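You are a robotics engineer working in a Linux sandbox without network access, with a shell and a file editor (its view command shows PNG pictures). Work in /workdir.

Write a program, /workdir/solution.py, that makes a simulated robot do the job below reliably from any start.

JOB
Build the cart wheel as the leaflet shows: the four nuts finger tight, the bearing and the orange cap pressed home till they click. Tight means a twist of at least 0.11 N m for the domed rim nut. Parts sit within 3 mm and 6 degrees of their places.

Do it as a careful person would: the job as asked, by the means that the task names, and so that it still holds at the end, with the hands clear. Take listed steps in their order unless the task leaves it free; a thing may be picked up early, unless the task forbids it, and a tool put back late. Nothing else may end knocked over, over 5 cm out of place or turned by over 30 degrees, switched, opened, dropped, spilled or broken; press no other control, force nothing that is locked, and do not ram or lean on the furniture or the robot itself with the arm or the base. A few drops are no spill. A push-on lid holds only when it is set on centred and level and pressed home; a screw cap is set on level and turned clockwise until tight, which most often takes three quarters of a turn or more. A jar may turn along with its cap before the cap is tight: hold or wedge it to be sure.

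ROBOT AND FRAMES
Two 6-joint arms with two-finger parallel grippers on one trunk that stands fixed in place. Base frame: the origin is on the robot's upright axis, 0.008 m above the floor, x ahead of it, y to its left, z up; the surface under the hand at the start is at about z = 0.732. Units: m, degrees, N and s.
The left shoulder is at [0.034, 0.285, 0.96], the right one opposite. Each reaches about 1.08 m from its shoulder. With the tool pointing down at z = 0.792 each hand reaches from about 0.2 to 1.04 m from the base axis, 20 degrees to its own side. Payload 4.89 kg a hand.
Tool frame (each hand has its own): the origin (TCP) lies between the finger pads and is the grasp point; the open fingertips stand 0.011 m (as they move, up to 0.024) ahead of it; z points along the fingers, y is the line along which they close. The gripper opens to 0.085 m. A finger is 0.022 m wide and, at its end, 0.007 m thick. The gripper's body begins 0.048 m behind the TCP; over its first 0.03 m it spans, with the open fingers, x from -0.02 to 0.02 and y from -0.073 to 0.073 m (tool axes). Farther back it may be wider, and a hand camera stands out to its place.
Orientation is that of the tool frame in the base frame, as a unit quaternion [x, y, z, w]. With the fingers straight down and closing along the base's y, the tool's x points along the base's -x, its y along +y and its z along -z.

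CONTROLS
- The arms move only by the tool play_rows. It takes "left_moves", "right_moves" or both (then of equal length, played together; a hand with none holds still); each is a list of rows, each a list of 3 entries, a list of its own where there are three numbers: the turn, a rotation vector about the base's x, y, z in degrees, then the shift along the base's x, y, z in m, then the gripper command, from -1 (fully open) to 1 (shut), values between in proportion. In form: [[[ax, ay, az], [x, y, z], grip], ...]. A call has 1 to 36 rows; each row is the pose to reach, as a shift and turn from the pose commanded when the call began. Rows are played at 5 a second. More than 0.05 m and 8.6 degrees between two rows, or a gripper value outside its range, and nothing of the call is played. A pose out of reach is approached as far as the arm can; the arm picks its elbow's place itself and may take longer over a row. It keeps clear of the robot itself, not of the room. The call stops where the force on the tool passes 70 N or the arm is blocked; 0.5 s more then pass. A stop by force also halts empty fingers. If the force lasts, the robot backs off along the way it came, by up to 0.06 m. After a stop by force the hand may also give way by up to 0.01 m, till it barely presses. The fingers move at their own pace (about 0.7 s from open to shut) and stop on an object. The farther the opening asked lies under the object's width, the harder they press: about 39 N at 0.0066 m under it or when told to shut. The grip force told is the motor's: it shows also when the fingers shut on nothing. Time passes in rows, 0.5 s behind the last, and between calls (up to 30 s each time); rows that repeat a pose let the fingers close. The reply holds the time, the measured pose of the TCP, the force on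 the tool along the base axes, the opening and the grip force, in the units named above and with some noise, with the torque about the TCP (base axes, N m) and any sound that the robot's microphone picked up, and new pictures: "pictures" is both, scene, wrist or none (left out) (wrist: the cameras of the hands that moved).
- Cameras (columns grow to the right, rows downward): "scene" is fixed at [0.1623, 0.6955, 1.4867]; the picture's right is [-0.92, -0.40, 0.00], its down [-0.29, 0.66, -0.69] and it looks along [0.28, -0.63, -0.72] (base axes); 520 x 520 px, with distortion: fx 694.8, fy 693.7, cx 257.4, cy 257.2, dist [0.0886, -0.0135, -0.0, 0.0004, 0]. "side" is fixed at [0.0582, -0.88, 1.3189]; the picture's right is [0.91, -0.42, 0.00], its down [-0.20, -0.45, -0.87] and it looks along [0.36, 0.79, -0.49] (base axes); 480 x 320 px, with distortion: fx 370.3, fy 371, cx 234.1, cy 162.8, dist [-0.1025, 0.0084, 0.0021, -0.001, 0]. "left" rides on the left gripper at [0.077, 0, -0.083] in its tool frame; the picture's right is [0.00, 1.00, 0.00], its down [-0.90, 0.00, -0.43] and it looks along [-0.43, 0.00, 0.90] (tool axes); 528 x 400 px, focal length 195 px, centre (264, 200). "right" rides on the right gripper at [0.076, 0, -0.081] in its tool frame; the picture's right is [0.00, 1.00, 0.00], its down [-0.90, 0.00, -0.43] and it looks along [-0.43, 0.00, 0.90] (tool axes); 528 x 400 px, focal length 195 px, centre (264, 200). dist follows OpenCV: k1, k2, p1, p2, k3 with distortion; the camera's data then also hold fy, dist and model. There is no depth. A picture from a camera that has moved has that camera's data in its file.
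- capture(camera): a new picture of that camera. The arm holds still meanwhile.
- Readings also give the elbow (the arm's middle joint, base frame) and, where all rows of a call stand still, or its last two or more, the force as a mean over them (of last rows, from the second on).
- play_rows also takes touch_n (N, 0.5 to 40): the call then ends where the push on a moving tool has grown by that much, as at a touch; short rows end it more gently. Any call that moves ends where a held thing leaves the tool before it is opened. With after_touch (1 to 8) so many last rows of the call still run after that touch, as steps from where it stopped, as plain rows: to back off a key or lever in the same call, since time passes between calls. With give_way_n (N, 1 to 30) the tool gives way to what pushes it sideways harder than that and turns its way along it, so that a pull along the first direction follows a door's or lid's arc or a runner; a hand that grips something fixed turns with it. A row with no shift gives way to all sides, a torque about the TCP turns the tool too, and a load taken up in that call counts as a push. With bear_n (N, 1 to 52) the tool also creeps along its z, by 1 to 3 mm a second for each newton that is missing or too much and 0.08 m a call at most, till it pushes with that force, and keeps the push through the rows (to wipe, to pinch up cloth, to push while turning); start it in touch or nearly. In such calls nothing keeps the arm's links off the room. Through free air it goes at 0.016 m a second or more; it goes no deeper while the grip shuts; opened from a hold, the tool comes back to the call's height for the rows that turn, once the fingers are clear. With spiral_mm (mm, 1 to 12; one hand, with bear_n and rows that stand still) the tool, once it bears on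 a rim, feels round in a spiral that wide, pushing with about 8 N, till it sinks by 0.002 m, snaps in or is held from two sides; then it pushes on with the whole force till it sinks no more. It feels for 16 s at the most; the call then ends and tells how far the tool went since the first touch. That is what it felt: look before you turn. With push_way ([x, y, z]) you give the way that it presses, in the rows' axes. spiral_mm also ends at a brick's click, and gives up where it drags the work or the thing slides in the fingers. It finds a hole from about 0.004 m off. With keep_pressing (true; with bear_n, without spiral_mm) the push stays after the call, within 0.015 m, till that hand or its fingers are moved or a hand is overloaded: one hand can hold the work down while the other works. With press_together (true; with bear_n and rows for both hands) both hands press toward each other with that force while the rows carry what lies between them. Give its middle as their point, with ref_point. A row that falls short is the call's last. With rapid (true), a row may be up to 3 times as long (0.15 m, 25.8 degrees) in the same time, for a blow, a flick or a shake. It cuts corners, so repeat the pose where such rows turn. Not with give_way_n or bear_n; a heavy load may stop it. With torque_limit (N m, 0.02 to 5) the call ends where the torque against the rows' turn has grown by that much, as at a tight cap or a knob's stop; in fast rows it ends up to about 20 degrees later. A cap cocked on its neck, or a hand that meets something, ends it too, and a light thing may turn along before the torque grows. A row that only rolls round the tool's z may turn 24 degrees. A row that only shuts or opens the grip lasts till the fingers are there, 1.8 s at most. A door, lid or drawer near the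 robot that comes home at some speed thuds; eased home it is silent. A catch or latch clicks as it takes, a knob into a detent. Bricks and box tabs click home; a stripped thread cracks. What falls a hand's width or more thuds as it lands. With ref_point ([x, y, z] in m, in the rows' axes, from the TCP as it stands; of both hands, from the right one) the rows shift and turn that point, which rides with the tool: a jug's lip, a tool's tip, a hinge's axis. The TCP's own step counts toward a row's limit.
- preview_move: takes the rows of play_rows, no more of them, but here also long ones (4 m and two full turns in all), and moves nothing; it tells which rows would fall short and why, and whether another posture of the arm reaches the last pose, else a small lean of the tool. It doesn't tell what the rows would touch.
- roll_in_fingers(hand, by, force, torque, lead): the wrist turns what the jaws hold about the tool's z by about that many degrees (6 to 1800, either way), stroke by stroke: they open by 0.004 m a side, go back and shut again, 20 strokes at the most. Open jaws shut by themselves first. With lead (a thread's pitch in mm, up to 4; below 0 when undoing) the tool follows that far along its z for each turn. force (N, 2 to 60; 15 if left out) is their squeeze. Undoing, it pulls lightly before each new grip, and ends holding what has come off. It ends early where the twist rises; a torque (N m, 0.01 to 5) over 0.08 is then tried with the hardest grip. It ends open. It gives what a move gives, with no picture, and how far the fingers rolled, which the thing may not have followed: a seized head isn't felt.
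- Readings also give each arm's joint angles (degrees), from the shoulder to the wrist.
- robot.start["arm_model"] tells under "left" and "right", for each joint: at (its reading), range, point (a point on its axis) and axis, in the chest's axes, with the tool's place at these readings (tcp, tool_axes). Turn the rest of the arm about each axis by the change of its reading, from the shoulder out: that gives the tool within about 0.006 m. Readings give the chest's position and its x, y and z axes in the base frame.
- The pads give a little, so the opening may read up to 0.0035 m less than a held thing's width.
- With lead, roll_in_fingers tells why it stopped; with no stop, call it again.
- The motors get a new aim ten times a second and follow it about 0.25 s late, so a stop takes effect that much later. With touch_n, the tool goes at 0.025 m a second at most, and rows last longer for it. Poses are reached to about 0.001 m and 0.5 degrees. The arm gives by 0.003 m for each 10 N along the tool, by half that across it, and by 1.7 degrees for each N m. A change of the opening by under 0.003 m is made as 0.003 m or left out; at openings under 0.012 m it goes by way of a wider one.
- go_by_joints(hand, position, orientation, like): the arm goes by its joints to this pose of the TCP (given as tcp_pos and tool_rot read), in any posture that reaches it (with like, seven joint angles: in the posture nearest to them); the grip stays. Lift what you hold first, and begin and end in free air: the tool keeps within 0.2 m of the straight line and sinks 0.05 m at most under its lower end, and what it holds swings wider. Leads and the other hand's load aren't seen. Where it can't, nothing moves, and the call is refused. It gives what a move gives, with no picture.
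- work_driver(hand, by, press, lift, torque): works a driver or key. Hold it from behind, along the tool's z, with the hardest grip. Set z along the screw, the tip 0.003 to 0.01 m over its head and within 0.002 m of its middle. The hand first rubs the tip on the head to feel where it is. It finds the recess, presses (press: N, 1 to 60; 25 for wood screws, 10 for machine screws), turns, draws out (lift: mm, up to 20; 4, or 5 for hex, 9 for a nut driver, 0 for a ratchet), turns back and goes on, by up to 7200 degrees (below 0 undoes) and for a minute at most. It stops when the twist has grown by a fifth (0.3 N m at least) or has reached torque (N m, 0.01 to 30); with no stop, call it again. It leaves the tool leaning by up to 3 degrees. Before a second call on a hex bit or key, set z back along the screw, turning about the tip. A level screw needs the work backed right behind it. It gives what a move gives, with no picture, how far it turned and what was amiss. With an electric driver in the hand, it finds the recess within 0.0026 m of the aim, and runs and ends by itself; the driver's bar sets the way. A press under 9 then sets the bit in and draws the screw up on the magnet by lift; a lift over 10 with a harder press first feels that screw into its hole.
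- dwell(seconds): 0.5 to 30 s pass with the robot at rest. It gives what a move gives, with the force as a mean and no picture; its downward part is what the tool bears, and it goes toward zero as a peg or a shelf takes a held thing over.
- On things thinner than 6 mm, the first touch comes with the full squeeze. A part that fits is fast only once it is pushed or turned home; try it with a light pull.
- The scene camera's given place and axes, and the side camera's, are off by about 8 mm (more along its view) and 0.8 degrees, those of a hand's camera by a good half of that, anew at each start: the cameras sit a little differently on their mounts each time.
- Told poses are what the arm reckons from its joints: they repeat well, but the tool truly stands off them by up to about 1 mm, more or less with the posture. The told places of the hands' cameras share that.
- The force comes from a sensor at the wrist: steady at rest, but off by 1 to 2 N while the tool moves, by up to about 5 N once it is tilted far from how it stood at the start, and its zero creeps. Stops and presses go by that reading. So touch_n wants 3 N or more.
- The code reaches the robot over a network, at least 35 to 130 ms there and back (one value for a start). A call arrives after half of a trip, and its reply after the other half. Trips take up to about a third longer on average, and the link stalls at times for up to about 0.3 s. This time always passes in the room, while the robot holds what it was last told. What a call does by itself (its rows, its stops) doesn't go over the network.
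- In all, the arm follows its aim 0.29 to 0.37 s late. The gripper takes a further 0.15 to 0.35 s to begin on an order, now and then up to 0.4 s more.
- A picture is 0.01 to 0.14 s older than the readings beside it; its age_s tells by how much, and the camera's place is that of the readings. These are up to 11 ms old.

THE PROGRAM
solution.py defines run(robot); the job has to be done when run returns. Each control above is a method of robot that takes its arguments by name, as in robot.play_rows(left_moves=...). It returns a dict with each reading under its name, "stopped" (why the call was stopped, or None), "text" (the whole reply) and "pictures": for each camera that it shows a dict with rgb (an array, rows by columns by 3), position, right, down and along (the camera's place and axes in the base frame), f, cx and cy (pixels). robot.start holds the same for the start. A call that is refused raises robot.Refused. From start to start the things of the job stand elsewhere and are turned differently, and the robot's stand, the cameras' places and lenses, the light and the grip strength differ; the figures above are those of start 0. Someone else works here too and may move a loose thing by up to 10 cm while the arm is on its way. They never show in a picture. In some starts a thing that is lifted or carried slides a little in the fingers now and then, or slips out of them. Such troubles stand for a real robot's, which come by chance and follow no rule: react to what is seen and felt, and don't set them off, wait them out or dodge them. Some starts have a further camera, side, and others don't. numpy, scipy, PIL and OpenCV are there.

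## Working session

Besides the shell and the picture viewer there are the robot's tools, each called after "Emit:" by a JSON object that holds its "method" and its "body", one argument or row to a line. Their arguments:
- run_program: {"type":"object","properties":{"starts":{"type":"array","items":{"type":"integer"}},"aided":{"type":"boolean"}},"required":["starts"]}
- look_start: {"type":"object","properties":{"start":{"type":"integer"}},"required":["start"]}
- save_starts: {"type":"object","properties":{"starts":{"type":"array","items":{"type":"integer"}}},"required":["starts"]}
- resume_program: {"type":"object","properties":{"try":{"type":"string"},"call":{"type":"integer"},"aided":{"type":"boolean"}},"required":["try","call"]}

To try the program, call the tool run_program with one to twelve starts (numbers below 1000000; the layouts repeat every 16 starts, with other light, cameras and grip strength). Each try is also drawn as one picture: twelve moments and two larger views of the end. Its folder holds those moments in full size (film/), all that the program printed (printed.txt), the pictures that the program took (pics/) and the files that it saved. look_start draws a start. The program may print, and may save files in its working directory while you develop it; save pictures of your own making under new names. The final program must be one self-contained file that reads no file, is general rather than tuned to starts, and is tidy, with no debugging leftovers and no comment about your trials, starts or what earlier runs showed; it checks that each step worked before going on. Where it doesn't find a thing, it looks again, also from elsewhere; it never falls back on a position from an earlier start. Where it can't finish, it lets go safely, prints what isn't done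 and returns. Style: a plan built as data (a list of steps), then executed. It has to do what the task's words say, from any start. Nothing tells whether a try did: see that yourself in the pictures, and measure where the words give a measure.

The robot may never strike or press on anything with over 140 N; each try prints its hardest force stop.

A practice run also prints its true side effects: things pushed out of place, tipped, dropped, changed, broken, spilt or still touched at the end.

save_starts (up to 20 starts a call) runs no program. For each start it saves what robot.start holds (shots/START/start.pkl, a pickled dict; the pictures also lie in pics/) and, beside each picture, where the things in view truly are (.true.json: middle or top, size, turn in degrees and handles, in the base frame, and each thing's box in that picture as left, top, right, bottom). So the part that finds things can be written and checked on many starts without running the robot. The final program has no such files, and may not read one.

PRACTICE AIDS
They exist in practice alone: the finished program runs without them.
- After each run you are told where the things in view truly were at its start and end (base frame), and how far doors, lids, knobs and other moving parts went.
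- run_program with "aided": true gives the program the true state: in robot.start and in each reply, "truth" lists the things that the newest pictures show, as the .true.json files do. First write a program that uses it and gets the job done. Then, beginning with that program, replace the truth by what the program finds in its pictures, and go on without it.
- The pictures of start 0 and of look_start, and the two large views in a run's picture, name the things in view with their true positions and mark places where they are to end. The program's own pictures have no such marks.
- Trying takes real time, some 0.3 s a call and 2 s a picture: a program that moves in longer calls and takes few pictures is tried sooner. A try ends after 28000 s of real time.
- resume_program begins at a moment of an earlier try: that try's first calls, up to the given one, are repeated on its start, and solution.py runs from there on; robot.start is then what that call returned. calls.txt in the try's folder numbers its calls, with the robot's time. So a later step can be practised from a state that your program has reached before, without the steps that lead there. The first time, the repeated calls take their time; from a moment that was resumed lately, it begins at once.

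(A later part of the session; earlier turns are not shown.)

View /workdir/v/scene0.png

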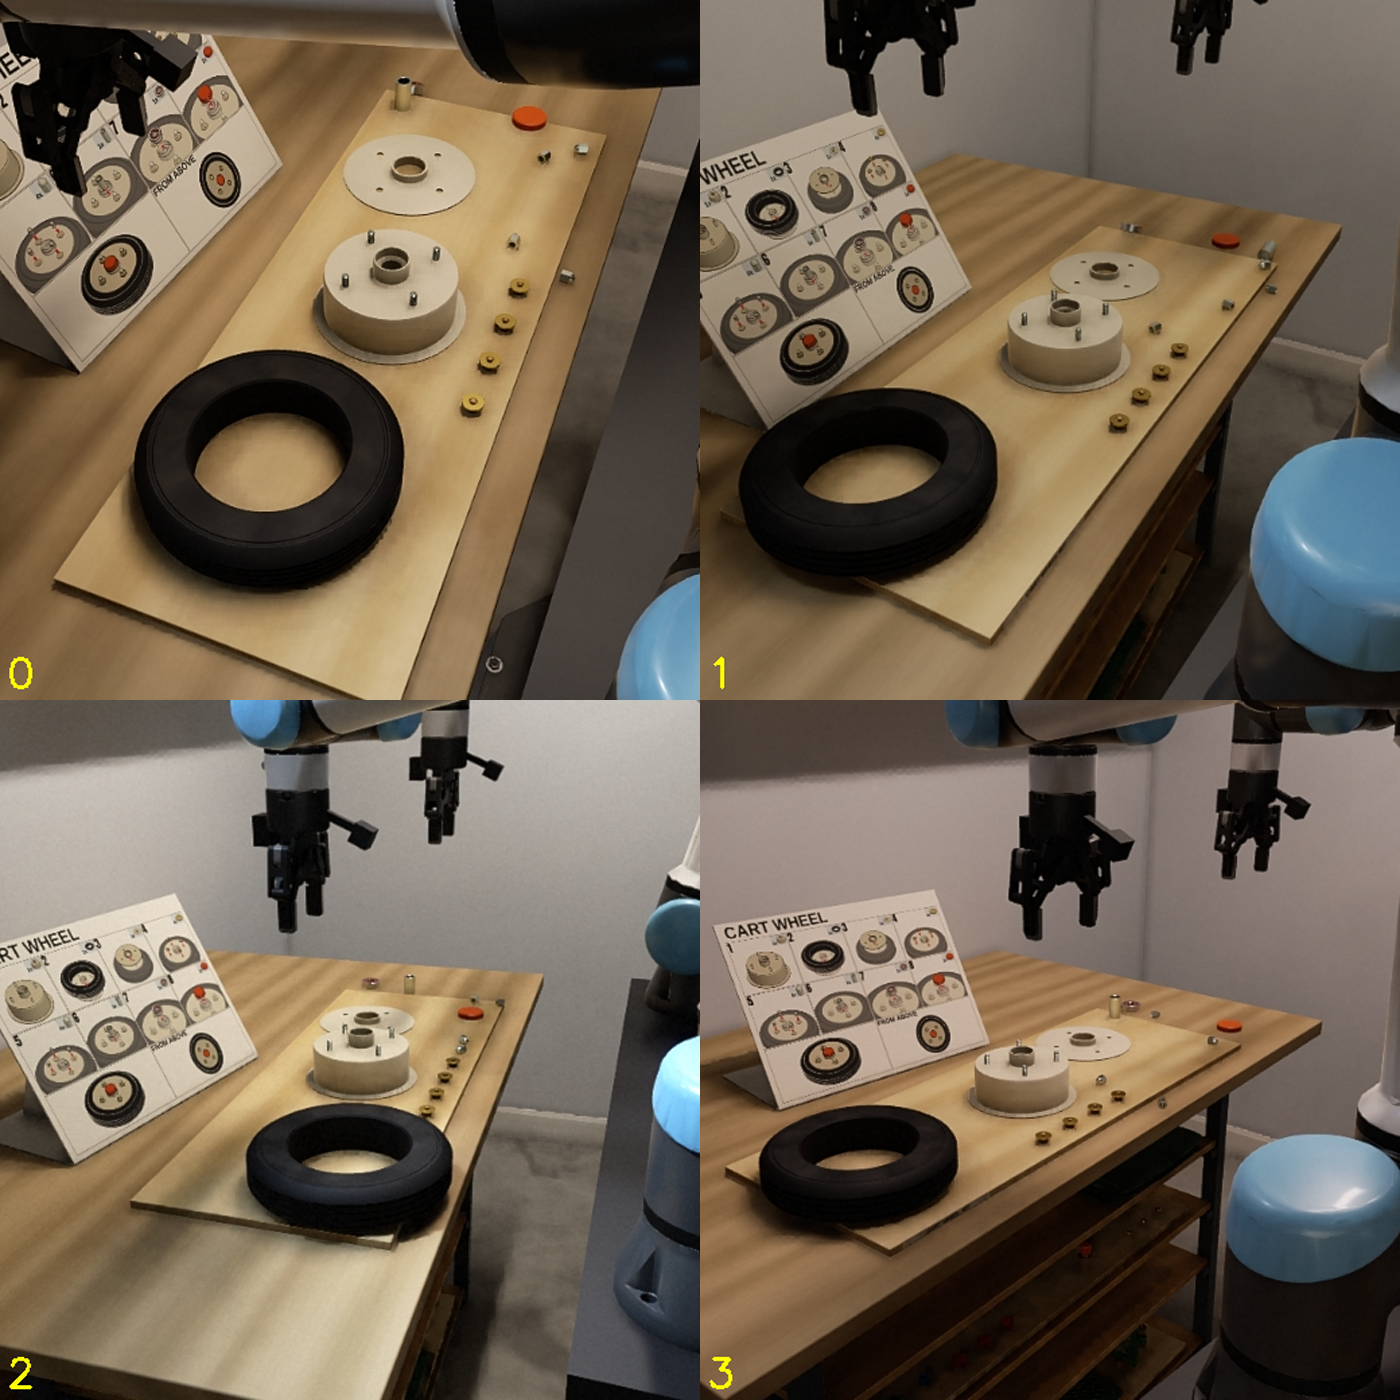

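View /workdir/v/scene1.png

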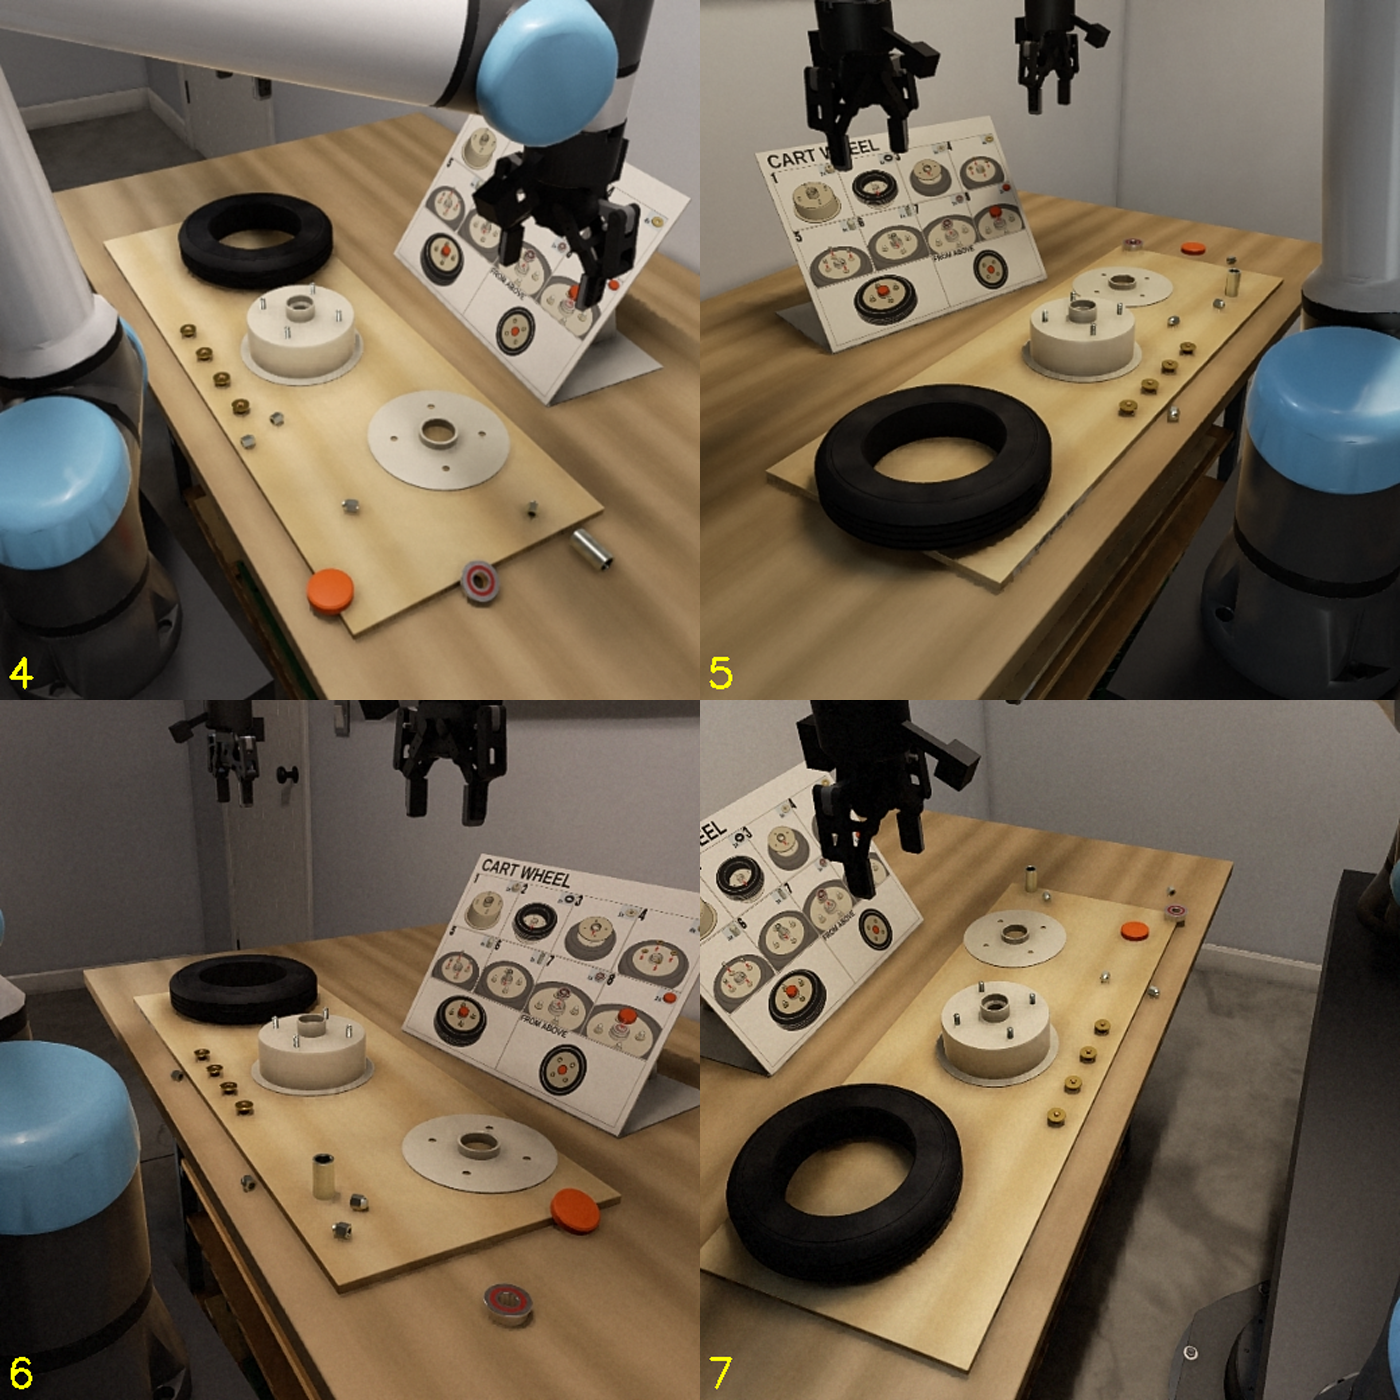

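View /workdir/v/scene2.png

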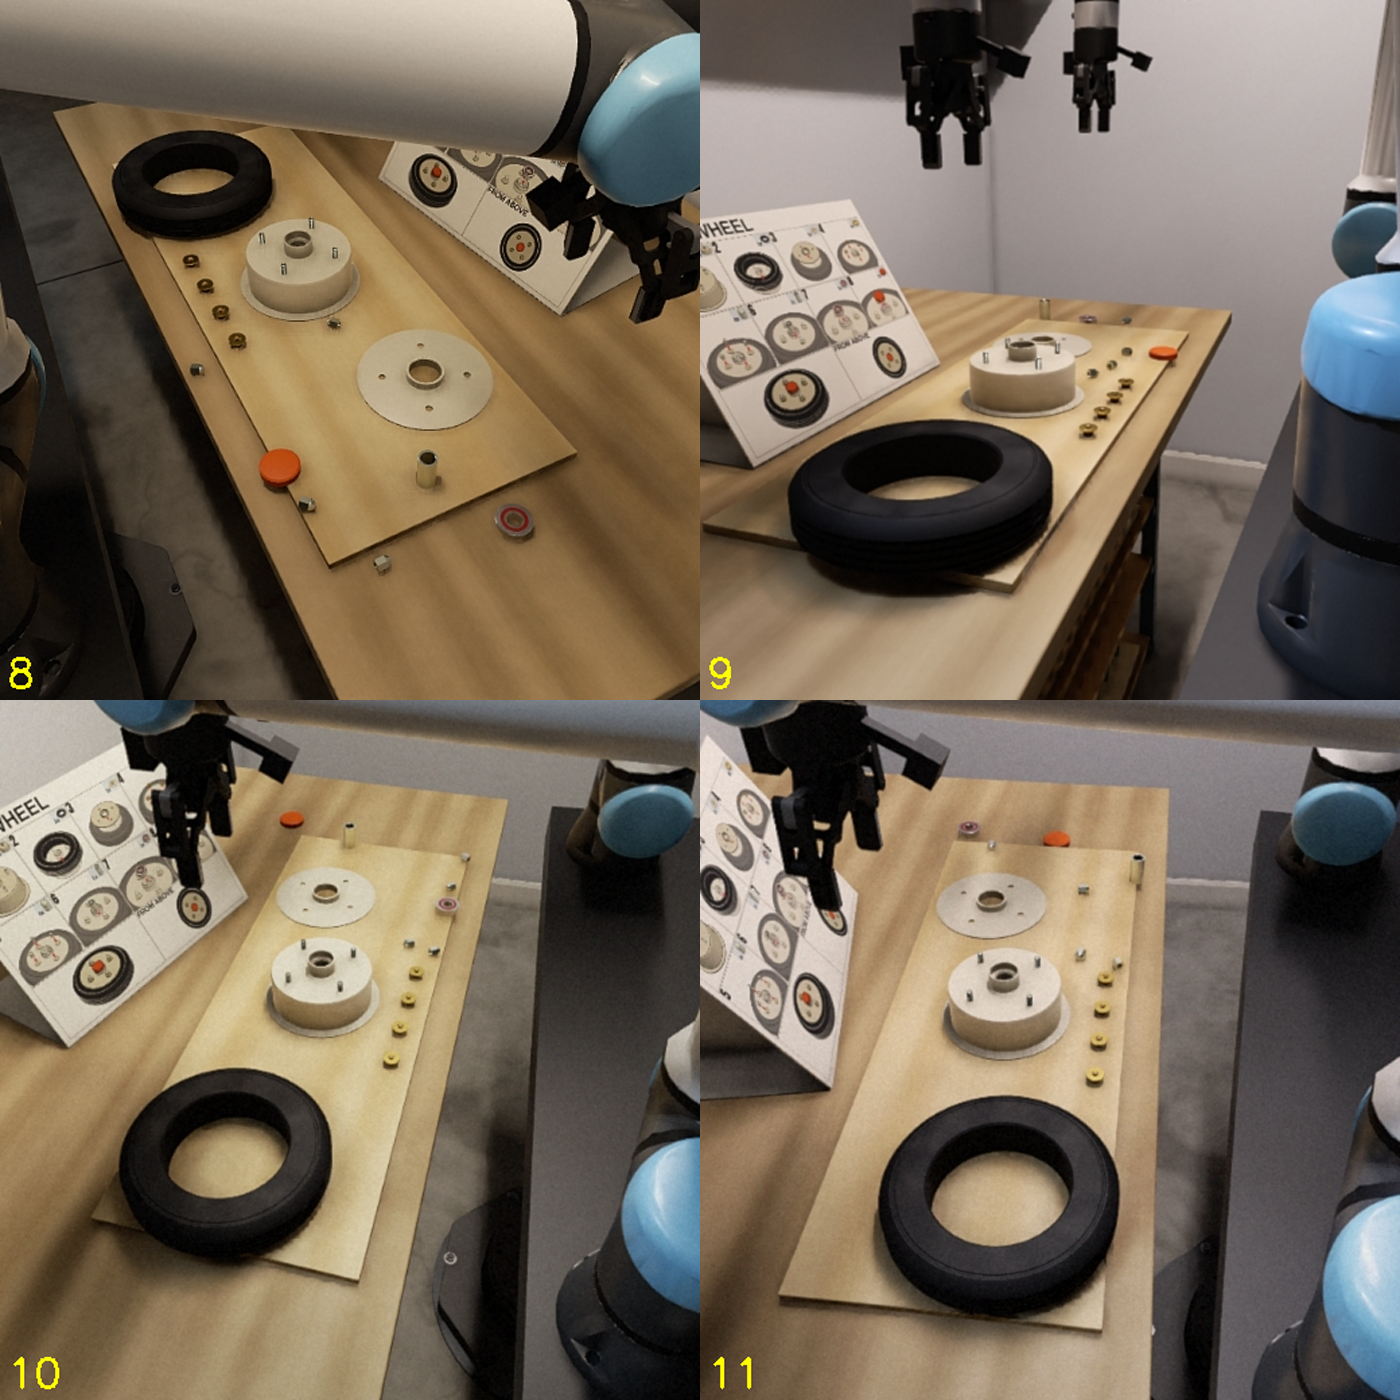

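View /workdir/v/scene3.png

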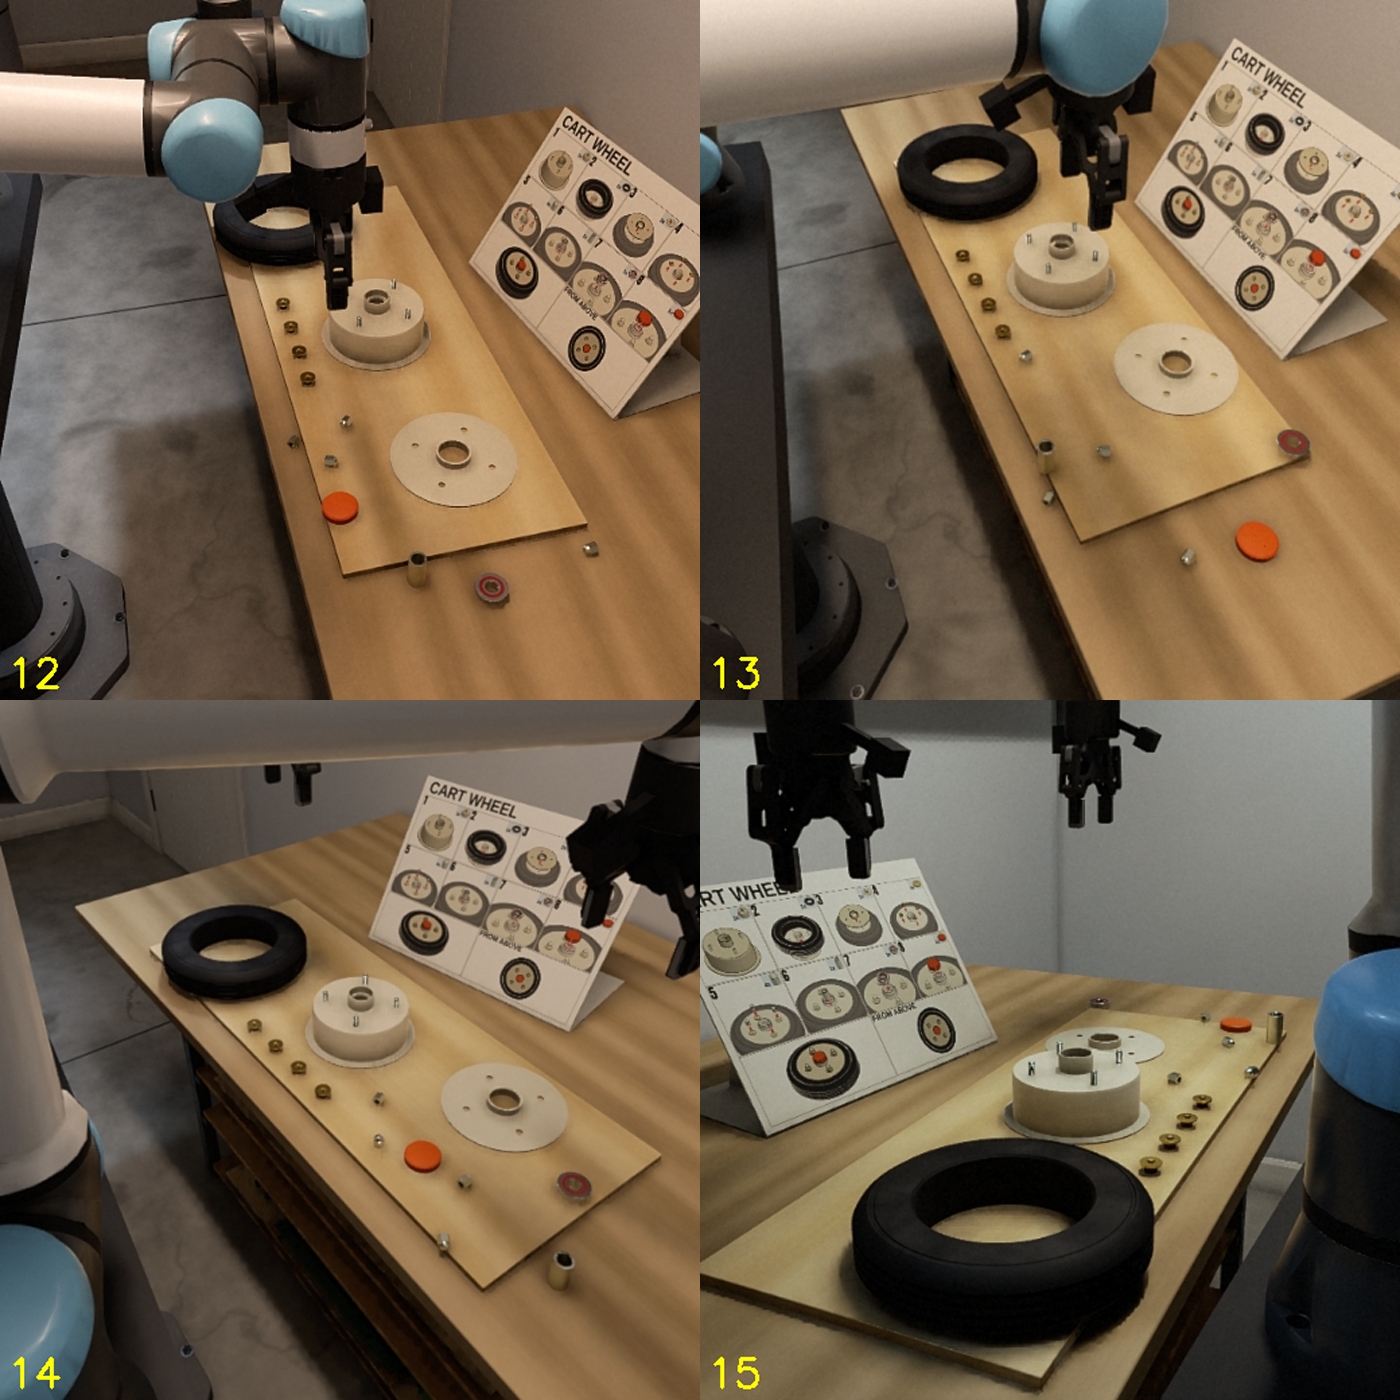

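```bash
cd /workdir; python3 - <<'E'
import json
for i in range(16):
    T={}
    for c in ['scene','side','left','right']:
        d=json.load(open(f'shots/{i}/pics/000_{c}.true.json'))
        for t in d['things']:
            T[(t['name'],tuple(t['centre']))]=t
    print('--',i)
    s=''
    for k in sorted(T):
        t=T[k]
        n=t['name'].split()[-1]
        s+=f"{n} {t['centre']} y{t['yaw']:.0f}" + (f" t{t['tilt']}" if t['tilt'] else '') + (f" {t['size']}" if n in('tyre','rim','plate','board') and i<4 else '')+'; '
    print(s)
E
```

```text
-- 0
tube [0.558, -0.4, 0.765] y-3; board [0.423, -0.016, 0.748] y-88 [0.85, 0.32, 0.032]; leaflet [0.771, -0.018, 0.865] y-94; nut [0.253, -0.152, 0.739] y-94 t90; nut [0.301, -0.39, 0.751] y109 t90; nut [0.327, -0.178, 0.751] y1 t90; nut [0.34, -0.358, 0.751] y-19 t90; tyre [0.442, 0.24, 0.77] y180 [0.25, 0.25, 0.053]; cap [0.384, -0.435, 0.75] y38; plate [0.493, -0.259, 0.751] y-68 [0.172, 0.172, 0.014]; washer [0.292, 0.085, 0.754] y-88; washer [0.294, 0.023, 0.754] y-88; washer [0.296, -0.039, 0.754] y-88; washer [0.298, -0.101, 0.754] y-88; bearing [0.565, -0.452, 0.744] y-81 t23; rim [0.423, -0.016, 0.782] y-88 [0.172, 0.172, 0.076]; 
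-- 1
tube [0.434, -0.446, 0.757] y8 t90; board [0.518, 0.03, 0.763] y-84 [0.85, 0.32, 0.032]; leaflet [0.825, 0.156, 0.879] y-83; nut [0.377, -0.324, 0.753] y100 t90; nut [0.401, -0.218, 0.765] y78 t90; nut [0.41, -0.373, 0.765] y138 t90; nut [0.453, -0.098, 0.765] y-13 t90; tyre [0.527, 0.362, 0.785] y14 [0.25, 0.25, 0.053]; cap [0.512, -0.458, 0.753] y66; plate [0.603, -0.207, 0.766] y-64 [0.172, 0.172, 0.014]; washer [0.38, 0.122, 0.769] y-84; washer [0.386, 0.061, 0.769] y-84; washer [0.392, -0.001, 0.769] y-84; washer [0.398, -0.063, 0.769] y-84; bearing [0.665, -0.395, 0.76] y7 t26; rim [0.518, 0.03, 0.797] y-84 [0.172, 0.172, 0.076]; 
-- 2
tube [0.578, -0.518, 0.757] y-68; board [0.536, -0.074, 0.752] y-89 [0.85, 0.32, 0.032]; leaflet [0.867, 0.062, 0.869] y-100; nut [0.39, -0.474, 0.755] y96 t90; nut [0.411, -0.216, 0.755] y147 t90; nut [0.414, -0.261, 0.755] y-142 t90; nut [0.44, -0.485, 0.755] y-9 t90; tyre [0.452, 0.233, 0.774] y84 [0.25, 0.25, 0.053]; cap [0.432, -0.404, 0.754] y1; plate [0.604, -0.318, 0.755] y-69 [0.172, 0.172, 0.014]; washer [0.406, 0.028, 0.758] y-89; washer [0.407, -0.034, 0.758] y-89; washer [0.409, -0.096, 0.758] y-89; washer [0.41, -0.158, 0.758] y-89; bearing [0.673, -0.562, 0.743] y57; rim [0.536, -0.074, 0.786] y-89 [0.172, 0.172, 0.076]; 
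-- 3
tube [0.896, -0.357, 0.764] y171; board [0.757, 0.031, 0.747] y-84 [0.85, 0.32, 0.032]; nut [0.589, -0.112, 0.737] y-145 t90; nut [0.674, -0.368, 0.749] y-83 t90; nut [0.699, -0.089, 0.749] y-173 t90; nut [0.859, -0.438, 0.737] y-41 t90; tyre [0.718, 0.361, 0.769] y-125 [0.25, 0.25, 0.053]; cap [0.719, -0.486, 0.737] y11; plate [0.843, -0.206, 0.75] y-64 [0.172, 0.172, 0.014]; washer [0.619, 0.123, 0.753] y-84; washer [0.625, 0.062, 0.753] y-84; washer [0.632, 0.0, 0.753] y-84; washer [0.638, -0.062, 0.753] y-84; bearing [0.926, -0.442, 0.737] y-141; rim [0.757, 0.031, 0.781] y-84 [0.172, 0.172, 0.076]; 
-- 4
tube [0.519, -0.607, 0.758] y-4 t90; board [0.468, -0.137, 0.764] y-97; leaflet [0.792, -0.233, 0.88] y-101; nut [0.308, -0.261, 0.766] y87 t90; nut [0.346, -0.415, 0.766] y-137 t90; nut [0.358, -0.247, 0.766] y100 t90; nut [0.506, -0.536, 0.766] y126 t90; tyre [0.553, 0.12, 0.786] y71; cap [0.266, -0.49, 0.766] y-130; plate [0.5, -0.388, 0.767] y-77; washer [0.331, -0.202, 0.77] y-97; washer [0.339, -0.141, 0.77] y-97; washer [0.346, -0.079, 0.77] y-97; washer [0.354, -0.018, 0.77] y-97; bearing [0.394, -0.568, 0.761] y93 t29; rim [0.468, -0.137, 0.798] y-97; 
-- 5
tube [0.33, -0.264, 0.778] y-105; board [0.451, 0.041, 0.761] y-92; leaflet [0.799, -0.021, 0.877] y-108; nut [0.279, 0.121, 0.751] y-170 t90; nut [0.33, -0.203, 0.763] y-107 t90; nut [0.372, -0.108, 0.763] y156 t90; nut [0.383, -0.431, 0.751] y-46 t90; tyre [0.453, 0.375, 0.783] y133; cap [0.468, -0.458, 0.751] y-4; plate [0.503, -0.206, 0.764] y-72; washer [0.32, -0.035, 0.767] y-92; washer [0.322, 0.027, 0.767] y-92; washer [0.325, 0.089, 0.767] y-92; washer [0.327, 0.151, 0.767] y-92; bearing [0.564, -0.386, 0.763] y156; rim [0.451, 0.041, 0.795] y-92; 
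-- 6
tube [0.351, -0.239, 0.773] y88; board [0.495, 0.04, 0.756] y-96; leaflet [0.8, -0.094, 0.873] y-88; nut [0.298, -0.167, 0.746] y-178 t90; nut [0.33, -0.307, 0.758] y-147 t90; nut [0.33, 0.136, 0.746] y-158 t90; nut [0.369, -0.278, 0.758] y39 t90; tyre [0.535, 0.349, 0.778] y33; cap [0.543, -0.399, 0.756] y-112 t27; plate [0.542, -0.257, 0.759] y-99; washer [0.359, -0.027, 0.762] y-96; washer [0.365, 0.034, 0.762] y-96; washer [0.372, 0.096, 0.762] y-96; washer [0.378, 0.158, 0.762] y-96; bearing [0.402, -0.457, 0.746] y-162; rim [0.495, 0.04, 0.79] y-96; 
-- 7
tube [0.681, -0.401, 0.764] y-54; board [0.569, 0.012, 0.747] y-91; nut [0.393, -0.187, 0.738] y-106 t90; nut [0.442, -0.495, 0.738] y32 t90; nut [0.472, -0.182, 0.75] y-173 t90; nut [0.641, -0.376, 0.75] y-150 t90; tyre [0.625, 0.294, 0.769] y-84; cap [0.464, -0.325, 0.749] y-19; plate [0.649, -0.245, 0.75] y5; washer [0.44, -0.068, 0.753] y-91; washer [0.441, -0.006, 0.753] y-91; washer [0.442, 0.056, 0.753] y-91; washer [0.442, 0.118, 0.753] y-91; bearing [0.412, -0.4, 0.75] y178; rim [0.569, 0.012, 0.781] y-91; 
-- 8
tube [0.508, -0.394, 0.777] y-76; board [0.509, -0.012, 0.76] y-88; leaflet [0.865, 0.0, 0.876] y-79; nut [0.325, -0.116, 0.75] y-118 t90; nut [0.374, -0.371, 0.762] y46 t90; nut [0.421, -0.462, 0.75] y-87 t90; nut [0.514, -0.12, 0.762] y-136 t90; tyre [0.435, 0.259, 0.782] y-167; cap [0.364, -0.312, 0.762] y-38; plate [0.582, -0.255, 0.763] y-68; washer [0.377, 0.087, 0.766] y-88; washer [0.379, 0.025, 0.766] y-88; washer [0.382, -0.037, 0.766] y-88; washer [0.385, -0.099, 0.766] y-88; bearing [0.57, -0.477, 0.75] y-158; rim [0.509, -0.012, 0.794] y-88; 
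-- 9
tube [0.689, -0.444, 0.77] y76; board [0.52, 0.007, 0.765] y-86; leaflet [0.811, 0.112, 0.882] y-88; nut [0.446, -0.162, 0.768] y-11 t90; nut [0.449, -0.239, 0.768] y78 t90; nut [0.457, -0.108, 0.768] y-44 t90; nut [0.528, -0.486, 0.756] y-58 t90; tyre [0.463, 0.343, 0.787] y-66; cap [0.391, -0.256, 0.767] y66; plate [0.599, -0.233, 0.768] y-66; washer [0.385, 0.103, 0.771] y-86; washer [0.389, 0.041, 0.771] y-86; washer [0.393, -0.021, 0.771] y-86; washer [0.398, -0.083, 0.771] y-86; bearing [0.599, -0.454, 0.756] y-94; rim [0.52, 0.007, 0.799] y-86; 
-- 10
tube [0.519, -0.44, 0.764] y36; board [0.475, -0.029, 0.746] y-92; leaflet [0.823, -0.092, 0.863] y-110; nut [0.303, -0.435, 0.749] y53 t90; nut [0.319, -0.339, 0.749] y124 t90; nut [0.323, -0.162, 0.749] y-54 t90; nut [0.366, -0.172, 0.749] y110 t90; tyre [0.516, 0.291, 0.769] y-17; cap [0.652, -0.519, 0.737] y177; plate [0.527, -0.276, 0.749] y-72; washer [0.344, -0.104, 0.752] y-92; washer [0.346, -0.043, 0.752] y-92; washer [0.349, 0.019, 0.752] y-92; washer [0.352, 0.081, 0.752] y-92; bearing [0.317, -0.281, 0.749] y-166; rim [0.475, -0.029, 0.78] y-92; 
-- 11
tube [0.342, -0.391, 0.766] y-157; board [0.468, -0.04, 0.749] y-84; nut [0.338, -0.172, 0.752] y28 t90; nut [0.393, -0.178, 0.752] y173 t90; nut [0.419, -0.341, 0.752] y-69 t90; nut [0.596, -0.432, 0.752] y-176 t90; tyre [0.395, 0.259, 0.771] y-1; cap [0.496, -0.493, 0.739] y-82; plate [0.553, -0.278, 0.752] y-64; washer [0.33, 0.052, 0.755] y-84; washer [0.336, -0.01, 0.755] y-84; washer [0.342, -0.071, 0.755] y-84; washer [0.348, -0.133, 0.755] y-84; bearing [0.653, -0.493, 0.74] y-131; rim [0.468, -0.04, 0.783] y-84; 
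-- 12
tube [0.687, -0.48, 0.77] y-156; board [0.722, -0.028, 0.765] y-85; nut [0.567, -0.231, 0.755] y-34 t90; nut [0.612, -0.288, 0.767] y75 t90; nut [0.641, -0.22, 0.767] y-39 t90; nut [0.907, -0.472, 0.755] y-75 t90; tyre [0.611, 0.291, 0.787] y68; cap [0.611, -0.368, 0.767] y-84; plate [0.777, -0.304, 0.768] y-165; washer [0.585, 0.065, 0.771] y-85; washer [0.59, 0.003, 0.771] y-85; washer [0.596, -0.059, 0.771] y-85; washer [0.601, -0.12, 0.771] y-85; bearing [0.771, -0.512, 0.755] y-19; rim [0.722, -0.028, 0.799] y-85; 
-- 13
tube [0.473, -0.247, 0.782] y159; board [0.594, 0.085, 0.765] y-83; leaflet [0.91, 0.062, 0.882] y-81; nut [0.466, -0.288, 0.755] y139 t90; nut [0.495, -0.067, 0.767] y-64 t90; nut [0.548, -0.249, 0.767] y-102 t90; nut [0.595, -0.406, 0.755] y-53 t90; tyre [0.51, 0.383, 0.787] y122; cap [0.681, -0.407, 0.755] y-40; plate [0.694, -0.138, 0.768] y99; washer [0.455, 0.174, 0.771] y-83; washer [0.462, 0.113, 0.771] y-83; washer [0.469, 0.051, 0.771] y-83; washer [0.476, -0.01, 0.771] y-83; bearing [0.78, -0.304, 0.767] y-9; rim [0.594, 0.085, 0.799] y-83; 
-- 14
tube [0.552, -0.489, 0.763] y169; board [0.583, -0.02, 0.758] y-84; leaflet [0.903, 0.054, 0.875] y-73; nut [0.466, -0.397, 0.761] y-33 t90; nut [0.483, -0.233, 0.763] y-58; nut [0.527, -0.164, 0.761] y125 t90; nut [0.541, -0.34, 0.761] y105 t90; tyre [0.496, 0.26, 0.78] y14; cap [0.519, -0.281, 0.76] y104; plate [0.672, -0.257, 0.761] y-64; washer [0.444, 0.07, 0.764] y-84; washer [0.451, 0.008, 0.764] y-84; washer [0.458, -0.054, 0.764] y-84; washer [0.465, -0.115, 0.764] y-84; bearing [0.647, -0.413, 0.761] y-94; rim [0.583, -0.02, 0.792] y-84; 
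-- 15
tube [0.317, -0.286, 0.764] y-160; board [0.449, 0.083, 0.747] y-87; leaflet [0.81, 0.065, 0.864] y-96; nut [0.305, -0.129, 0.75] y152 t90; nut [0.367, -0.235, 0.75] y-120 t90; nut [0.385, -0.065, 0.75] y74 t90; nut [0.439, -0.343, 0.75] y-6 t90; tyre [0.369, 0.373, 0.77] y-85; cap [0.386, -0.326, 0.749] y-21; plate [0.526, -0.158, 0.75] y-67; washer [0.315, 0.18, 0.753] y-87; washer [0.319, 0.119, 0.753] y-87; washer [0.323, 0.057, 0.753] y-87; washer [0.327, -0.005, 0.753] y-87; bearing [0.637, -0.372, 0.738] y71; rim [0.449, 0.083, 0.781] y-87; 
```

```bash
cd /workdir; mkdir -p dev; cat > dev/base.py <<'E'
import pickle, time
import numpy as np, cv2
from scipy.spatial.transform import Rotation as Rot
np.set_printoptions(precision=4, suppress=True, linewidth=160)
DOWN = np.array([[-1.,0,0],[0,1,0],[0,0,-1]])
def rot(axis, deg):
    a=np.asarray(axis,float); return Rot.from_rotvec(a/np.linalg.norm(a)*np.radians(deg)).as_matrix()
X,Y,Z=np.eye(3)
def grip_of(w): return float(np.clip(1-2*w/0.085,-1,1))
class Arm:
    def __init__(s, robot, hand):
        s.robot=robot; s.hand=hand; s.read(robot.start); s.cp=s.p.copy(); s.cR=s.R.copy()
        s.g=grip_of(s.w) if s.gf<5 else 1.0
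    def read(s,r):
        h=s.hand; s.r=r
        s.p=np.array(r[h+'_tcp_pos']); s.R=Rot.from_quat(r[h+'_tool_rot']).as_matrix()
        s.F=np.array(r[h+'_wrist_force']); s.T=np.array(r[h+'_wrist_torque']); s.w=r[h+'_grip_width']; s.gf=r[h+'_grasp_force']; s.q=r[h+'_joint angles']
        return r
    def show(s,tag=''):
        extra=[l for l in s.r['text'].split('\n') if not l.startswith(('left_','right_','chest','t:'))]
        print(tag,'t',s.r['t'],'p',s.p,'dR',np.degrees(Rot.from_matrix(s.R@s.cR.T).as_rotvec()).round(2),'F',s.F,'T',s.T,'w',s.w,'gf',s.gf,'q',s.q,'stop',s.r['stopped'],extra)
    def rows(s,p,R,g,step=0.04,astep=8,hold=0):
        d=p-s.cp; rv=np.degrees(Rot.from_matrix(R@s.cR.T).as_rotvec())
        n=max(1,int(np.ceil(max(np.linalg.norm(d)/step,np.linalg.norm(rv)/astep))))
        rows=[[(rv*k/n).tolist(),(d*k/n).tolist(),g] for k in range(1,n+1)]
        return rows+[rows[-1]]*hold
    def go(s,p=None,R=None,w=None,step=0.04,astep=8,hold=0,**kw):
        p=s.cp.copy() if p is None else np.array(p,float); R=s.cR if R is None else R
        if w is not None: s.g=grip_of(w)
        rows=s.rows(p,R,s.g,step,astep,hold)
        r=s.read(s.robot.play_rows(**{s.hand+'_moves':rows},**kw))
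        if r['stopped'] or 'bear_n' in kw or 'give_way_n' in kw: s.cp=s.p.copy(); s.cR=s.R.copy()
        else: s.cp=p; s.cR=R
        return r
    def pic(s,name,cam=None):
        cam=cam or s.hand
        r=s.robot.capture(camera=cam)
        pickle.dump(r,open(name+'.pkl','wb'))
        return r
def things(r,name):
    t=r['truth']
    t=t['things'] if isinstance(t,dict) else t
    return [x for x in t if name in x['name']]
E
cat dev/base.py > solution.py; cat >> solution.py <<'E'
def run(robot):
    print(robot.start.keys()); print(robot.start['truth'])
    print([m for m in dir(robot) if not m.startswith('_')])
    L=Arm(robot,'left'); A=Arm(robot,'right')
    L.go([0.5,0.45,1.05]); L.show()
    lf=things(robot.start,'leaflet')[0]; c=np.array(lf['centre']); Rz=rot(Z,lf['yaw']+90)
    n=Rz@np.array([-0.81,0,0.59]); u=Rz@np.array([0.59,0,0.81]); s=Rz@Y
    R=Rz@rot(Y,-28.5)@DOWN
    cam=np.array([0.077,0,-0.083])
    k=0
    A.go([0.5,-0.2,1.05],R); A.show()
    for du,ds,d in [(0.0,0,0.25),(0.11,0.11,0.14),(0.11,-0.11,0.14),(0.02,-0.11,0.14),(0.02,0.11,0.14),(-0.06,0.0,0.14)]:
        A.go(c+u*du+s*ds+n*d-R@cam,R,hold=1); A.show()
        r=A.pic(f'leaf{k}'); k+=1
    print(r.keys(), r['text'])
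    A.go([0.5,-0.016,1.0],DOWN)
    for nm in ['wheel rim','face plate','tube','wheel bearing','cap','washer','nut']:
        t=things(robot.start,nm)[-1]; p=np.array(t['centre']); p[2]=t['foot_top_z'][1]+0.035
        A.go([A.cp[0],A.cp[1],0.88]); A.go([p[0],p[1],0.88]); A.go(p,hold=1); A.show(nm); A.pic(nm.replace(' ','_'))
    A.go(A.cp+[0,0,0.1])
E
```

```text
(no output)
```

Emit:
{"method": "run_program", "body": {
  "starts": [0],
  "aided": true
}}

```text
start 0: the program ran to its end; ended at 54 s after 44 calls; force stops 0; side effects: none; picture: runs/002_start0/film.png
truly, at the start (base frame, m): flat-free tyre middle [0.442, 0.24, 0.77], turned 180.0 degrees; rim face plate middle [0.493, -0.259, 0.751], turned -68.0 degrees; bearing spacer tube middle [0.558, -0.4, 0.765], turned -3.0 degrees; rim washer middle [0.292, 0.085, 0.754], turned -88.0 degrees; rim washer middle [0.294, 0.023, 0.754], turned -88.0 degrees; rim washer middle [0.296, -0.039, 0.754], turned -88.0 degrees; rim washer middle [0.298, -0.101, 0.754], turned -88.0 degrees; wheel bearing middle [0.565, -0.452, 0.744], turned -81.0 degrees; hub dust cap middle [0.384, -0.435, 0.75], turned 38.0 degrees; domed rim nut middle [0.253, -0.152, 0.739], turned -94.0 degrees; domed rim nut middle [0.301, -0.39, 0.751], turned 109.0 degrees; domed rim nut middle [0.327, -0.178, 0.751], turned 1.0 degrees; domed rim nut middle [0.34, -0.358, 0.751], turned -19.0 degrees; cart wheel leaflet middle [0.771, -0.018, 0.865], turned -94.0 degrees; wheel rim middle [0.423, -0.016, 0.782], turned -88.0 degrees; cart wheel kit board middle [0.423, -0.016, 0.748], turned -88.0 degrees
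truly, at the end (base frame, m): flat-free tyre middle [0.442, 0.24, 0.77], turned 180.0 degrees; rim face plate middle [0.493, -0.259, 0.751], turned -68.0 degrees; bearing spacer tube middle [0.558, -0.4, 0.765], turned -3.0 degrees; rim washer middle [0.292, 0.085, 0.754], turned -88.0 degrees; rim washer middle [0.294, 0.023, 0.754], turned -88.0 degrees; rim washer middle [0.296, -0.039, 0.754], turned -88.0 degrees; rim washer middle [0.298, -0.101, 0.754], turned -88.0 degrees; wheel bearing middle [0.565, -0.452, 0.744], turned -81.0 degrees; hub dust cap middle [0.384, -0.435, 0.75], turned 38.0 degrees; domed rim nut middle [0.253, -0.152, 0.739], turned -94.0 degrees; domed rim nut middle [0.301, -0.39, 0.751], turned 109.0 degrees; domed rim nut middle [0.327, -0.178, 0.751], turned 1.0 degrees; domed rim nut middle [0.34, -0.358, 0.751], turned -19.0 degrees; wheel rim middle [0.423, -0.016, 0.782], turned -88.0 degrees; cart wheel kit board middle [0.423, -0.016, 0.748], turned -88.0 degrees
 p [ 0.7686 -0.1282  0.9273] dR [ 0.03 -0.24  0.11] F [ 1.  -0.1  0.3] T [-0.01  0.14  0.04] w 0.0852 gf 0.1 q [15.2, 33.9, 0.0, 90.1, 151.3, 99.0, 16.9] stop None ["right joints allow a turn about the tool's z of: [150.0, -190.0]"]
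 t 15.9 p [0.7849 0.0907 0.9273] dR [ 0.03 -0.24  0.11] F [ 1.1 -0.4  0.4] T [0.05 0.17 0.03] w 0.0852 gf 0.0 q [30.8, 50.5, 0.0, 59.0, 133.8, 105.8, 31.3] stop None ["right joints allow a turn about the tool's z of: [140.0, -200.0]"]
 t 18.6 p [ 0.7295 -0.0149  0.862 ] dR [ 0.03 -0.24  0.11] F [1.7 0.3 0.6] T [-0.05  0.22 -0.01] w 0.0852 gf 0.1 q [25.5, 41.6, 0.0, 87.2, 154.3, 103.7, 26.3] stop None ["right joints allow a turn about the tool's z of: [140.0, -200.0]"]
dict_keys(['stopped', 'text', 'taken', 'truth', 'pictures']) taken
wheel rim t 24.4 p [ 0.4231 -0.0162  0.8548] dR [-0.11 -0.34  0.  ] F [ 0.3  0.4 -0.2] T [-0.06  0.05  0.03] w 0.0852 gf 0.1 q [33.9, 18.9, 0.0, 113.8, 132.9, 90.2, 33.9] stop None ["right joints allow a turn about the tool's z of: [140.0, -200.0]"]
face plate t 29.1 p [ 0.4929 -0.259   0.7922] dR [-0.23  0.    0.  ] F [ 0.6  0.3 -0.3] T [-0.04  0.08  0.03] w 0.0852 gf 0.0 q [3.6, 17.9, 0.0, 129.4, 147.3, 90.2, 3.6] stop None ["right joints allow a turn about the tool's z of: [170.0, -170.0]"]
tube t 33.4 p [ 0.5579 -0.3996  0.821 ] dR [-0.23  0.    0.  ] F [0.  0.4 0.1] T [-0.06  0.    0.01] w 0.0852 gf 0.2 q [-13.2, 17.8, 0.0, 122.6, 140.4, 90.2, -13.2] stop None ["right joints allow a turn about the tool's z of: [180.0, -160.0]"]
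wheel bearing t 37.2 p [ 0.5656 -0.4519  0.7957] dR [ 0.34 -0.11  0.  ] F [1.2 0.3 5.5] T [ 0.27  0.08 -0.01] w 0.086 gf 2.4 q [-19.1, 21.8, 0.0, 122.2, 144.0, 89.7, -19.1] stop None ["right joints allow a turn about the tool's z of: [190.0, -150.0]"]
cap t 42.0 p [ 0.3842 -0.4347  0.7907] dR [-0.23  0.    0.  ] F [0.2 0.3 0.3] T [-0.05  0.03  0.01] w 0.0852 gf 0.0 q [-26.9, 3.0, 0.0, 150.8, 153.9, 90.2, -26.9] stop None ["right joints allow a turn about the tool's z of: [200.0, -140.0]"]
washer t 47.5 p [ 0.2983 -0.1012  0.7893] dR [-0.23  0.    0.  ] F [0.1 1.  0.4] T [-0.16  0.02  0.02] w 0.0852 gf 0.1 q [33.7, 11.9, 0.0, 139.5, 151.3, 90.2, 33.6] stop None ["right joints allow a turn about the tool's z of: [140.0, -200.0]"]
nut t 52.5 p [ 0.34   -0.3576  0.7919] dR [-0.23  0.    0.  ] F [-0.3  1.   0.3] T [-0.14 -0.02  0.02] w 0.0852 gf 0.1 q [-15.1, -2.9, 0.0, 156.4, 153.5, 90.2, -15.1] stop None ["right joints allow a turn about the tool's z of: [190.0, -160.0]"]
```

```bash
cd /workdir; ls runs/002_start0 runs/002_start0/*/ | head -80; head -c 1500 runs/002_start0/printed.txt; echo; sed -n 3p runs/002_start0/printed.txt; head -5 runs/002_start0/calls.txt | cut -c1-300; cat > dev/mont.py <<'E'
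import sys,pickle,numpy as np,cv2
def load(f,cam=None):
    if f.endswith('.png'): return cv2.imread(f)
    r=pickle.load(open(f,'rb')); p=r['pictures'] if 'pictures' in r else {'x':r}; p=p[cam] if cam else list(p.values())[0]
    return np.ascontiguousarray(p['rgb'][...,::-1])
def mont(ims,cols,out,scale=1):
    ims=[cv2.resize(i,None,fx=scale,fy=scale,interpolation=cv2.INTER_CUBIC) for i in ims]
    h=max(i.shape[0] for i in ims); w=max(i.shape[1] for i in ims)
    rows=(len(ims)+cols-1)//cols
    M=np.zeros((rows*h,cols*w,3),np.uint8)
    for k,i in enumerate(ims): M[k//cols*h:k//cols*h+i.shape[0],k%cols*w:k%cols*w+i.shape[1]]=i if i.ndim==3 else i[...,None]
    cv2.imwrite(out,M)
E
python3 - <<'E'
import sys,glob; sys.path.insert(0,'dev')
from mont import *
d=glob.glob('runs/002_start0/**/leaf0.pkl',recursive=True)[0][:-9]
mont([load(d+f'leaf{k}.pkl')[::-1,::-1][100:] for k in [0,3,4,5]],2,'v/a.png',1.8)
mont([load(d+f'{k}.pkl')[:280,100:428] for k in ['wheel_rim','face_plate','tube','wheel_bearing','cap','washer','nut']],3,'v/b.png',1.8)
E
```

```text
runs/002_start0:
calls.txt
cap.pkl
face_plate.pkl
film
film.png
leaf0.pkl
leaf1.pkl
leaf2.pkl
leaf3.pkl
leaf4.pkl
leaf5.pkl
nut.pkl
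pics
printed.txt
solution.py
tube.pkl
washer.pkl
wheel_bearing.pkl
wheel_rim.pkl

runs/002_start0/film/:
00_0s.png
01_7s.png
02_13s.png
03_19s.png
04_24s.png
05_31s.png
06_31s.png
07_36s.png
08_42s.png
09_47s.png
10_53s.png
11_54s.png

runs/002_start0/pics/:
000_left.json
000_left.png
000_right.json
000_right.png
000_scene.json
000_scene.png
000_side.json
000_side.png
005_right.json
005_right.png
007_right.json
007_right.png
009_right.json
009_right.png
012_right.json
012_right.png
014_right.json
014_right.png
017_right.json
017_right.png
023_right.json
023_right.png
027_right.json
027_right.png
032_right.json
032_right.png
037_right.json
037_right.png
042_right.json
042_right.png
047_right.json
047_right.png
052_right.json
052_right.png
dict_keys(['stopped', 'text', 't', 'left_tcp_pos', 'left_tool_rot', 'left_wrist_force', 'left_wrist_torque', 'left_grip_width', 'left_grasp_force', 'left_joint angles', 'left_elbow', 'right_tcp_pos', 'right_tool_rot', 'right_wrist_force', 'right_wrist_torque', 'right_grip_width', 'right_grasp_force', 'right_joint angles', 'right_elbow', 'chest position', 'chest axes', 'truth', 'pictures', 'arm_model'])
[{'name': 'flat-free tyre', 'centre': [0.442, 0.24, 0.77], 'size': [0.25, 0.25, 0.053], 'yaw': 180.0, 'tilt': 0, 'foot_top_z': [0.744, 0.797]}, {'name': 'rim face plate', 'centre': [0.493, -0.259, 0.751], 'size': [0.172, 0.172, 0.014], 'yaw': -68.0, 'tilt': 0, 'foot_top_z': [0.744, 0.758]}, {'name': 'bearing spacer tube', 'centre': [0.558, -0.4, 0.765], 'size': [0.022, 0.021, 0.042], 'yaw': -3.0, 'tilt': 0, 'foot_top_z': [0.744, 0.786]}, {'name': 'rim washer', 'centre': [0.292, 0.085, 0.754], 'size': [0.023, 0.023, 0.002], 'yaw': -88.0, 'tilt': 0, 'foot_top_z': [0.753, 0.755]}, {'name': 'rim washer', 'centre': [0.294, 0.023, 0.754], 'size':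 [0.023, 0.023, 0.002], 'yaw': -88.0, 'tilt': 0, 'foot_top_z': [0.753, 0.755]}, {'name': 'rim washer', 'centre': [0.296, -0.039, 0.754], 'size': [0.023, 0.023, 0.002], 'yaw': -88.0, 'tilt': 0, 'foot_top_z': [0.753, 0.755]}, {'name': 'rim washer', 'centre': [0.298, -0.101, 0.754], 'size': [0.023, 0.023, 0.002], 'yaw': -88.0, 'tilt': 0, 'foot_top_z': [0.753, 0.755]}, {'name': 'wheel bearing', 'centre': [0.565, -0.452, 0.744], 'size': [0.04, 0.0
['Refused', 'start']
1 2.3 s play_rows
2 4.7 s play_rows
3 7.0 s play_rows
4 7.1 s capture
5 9.0 s play_rows
```

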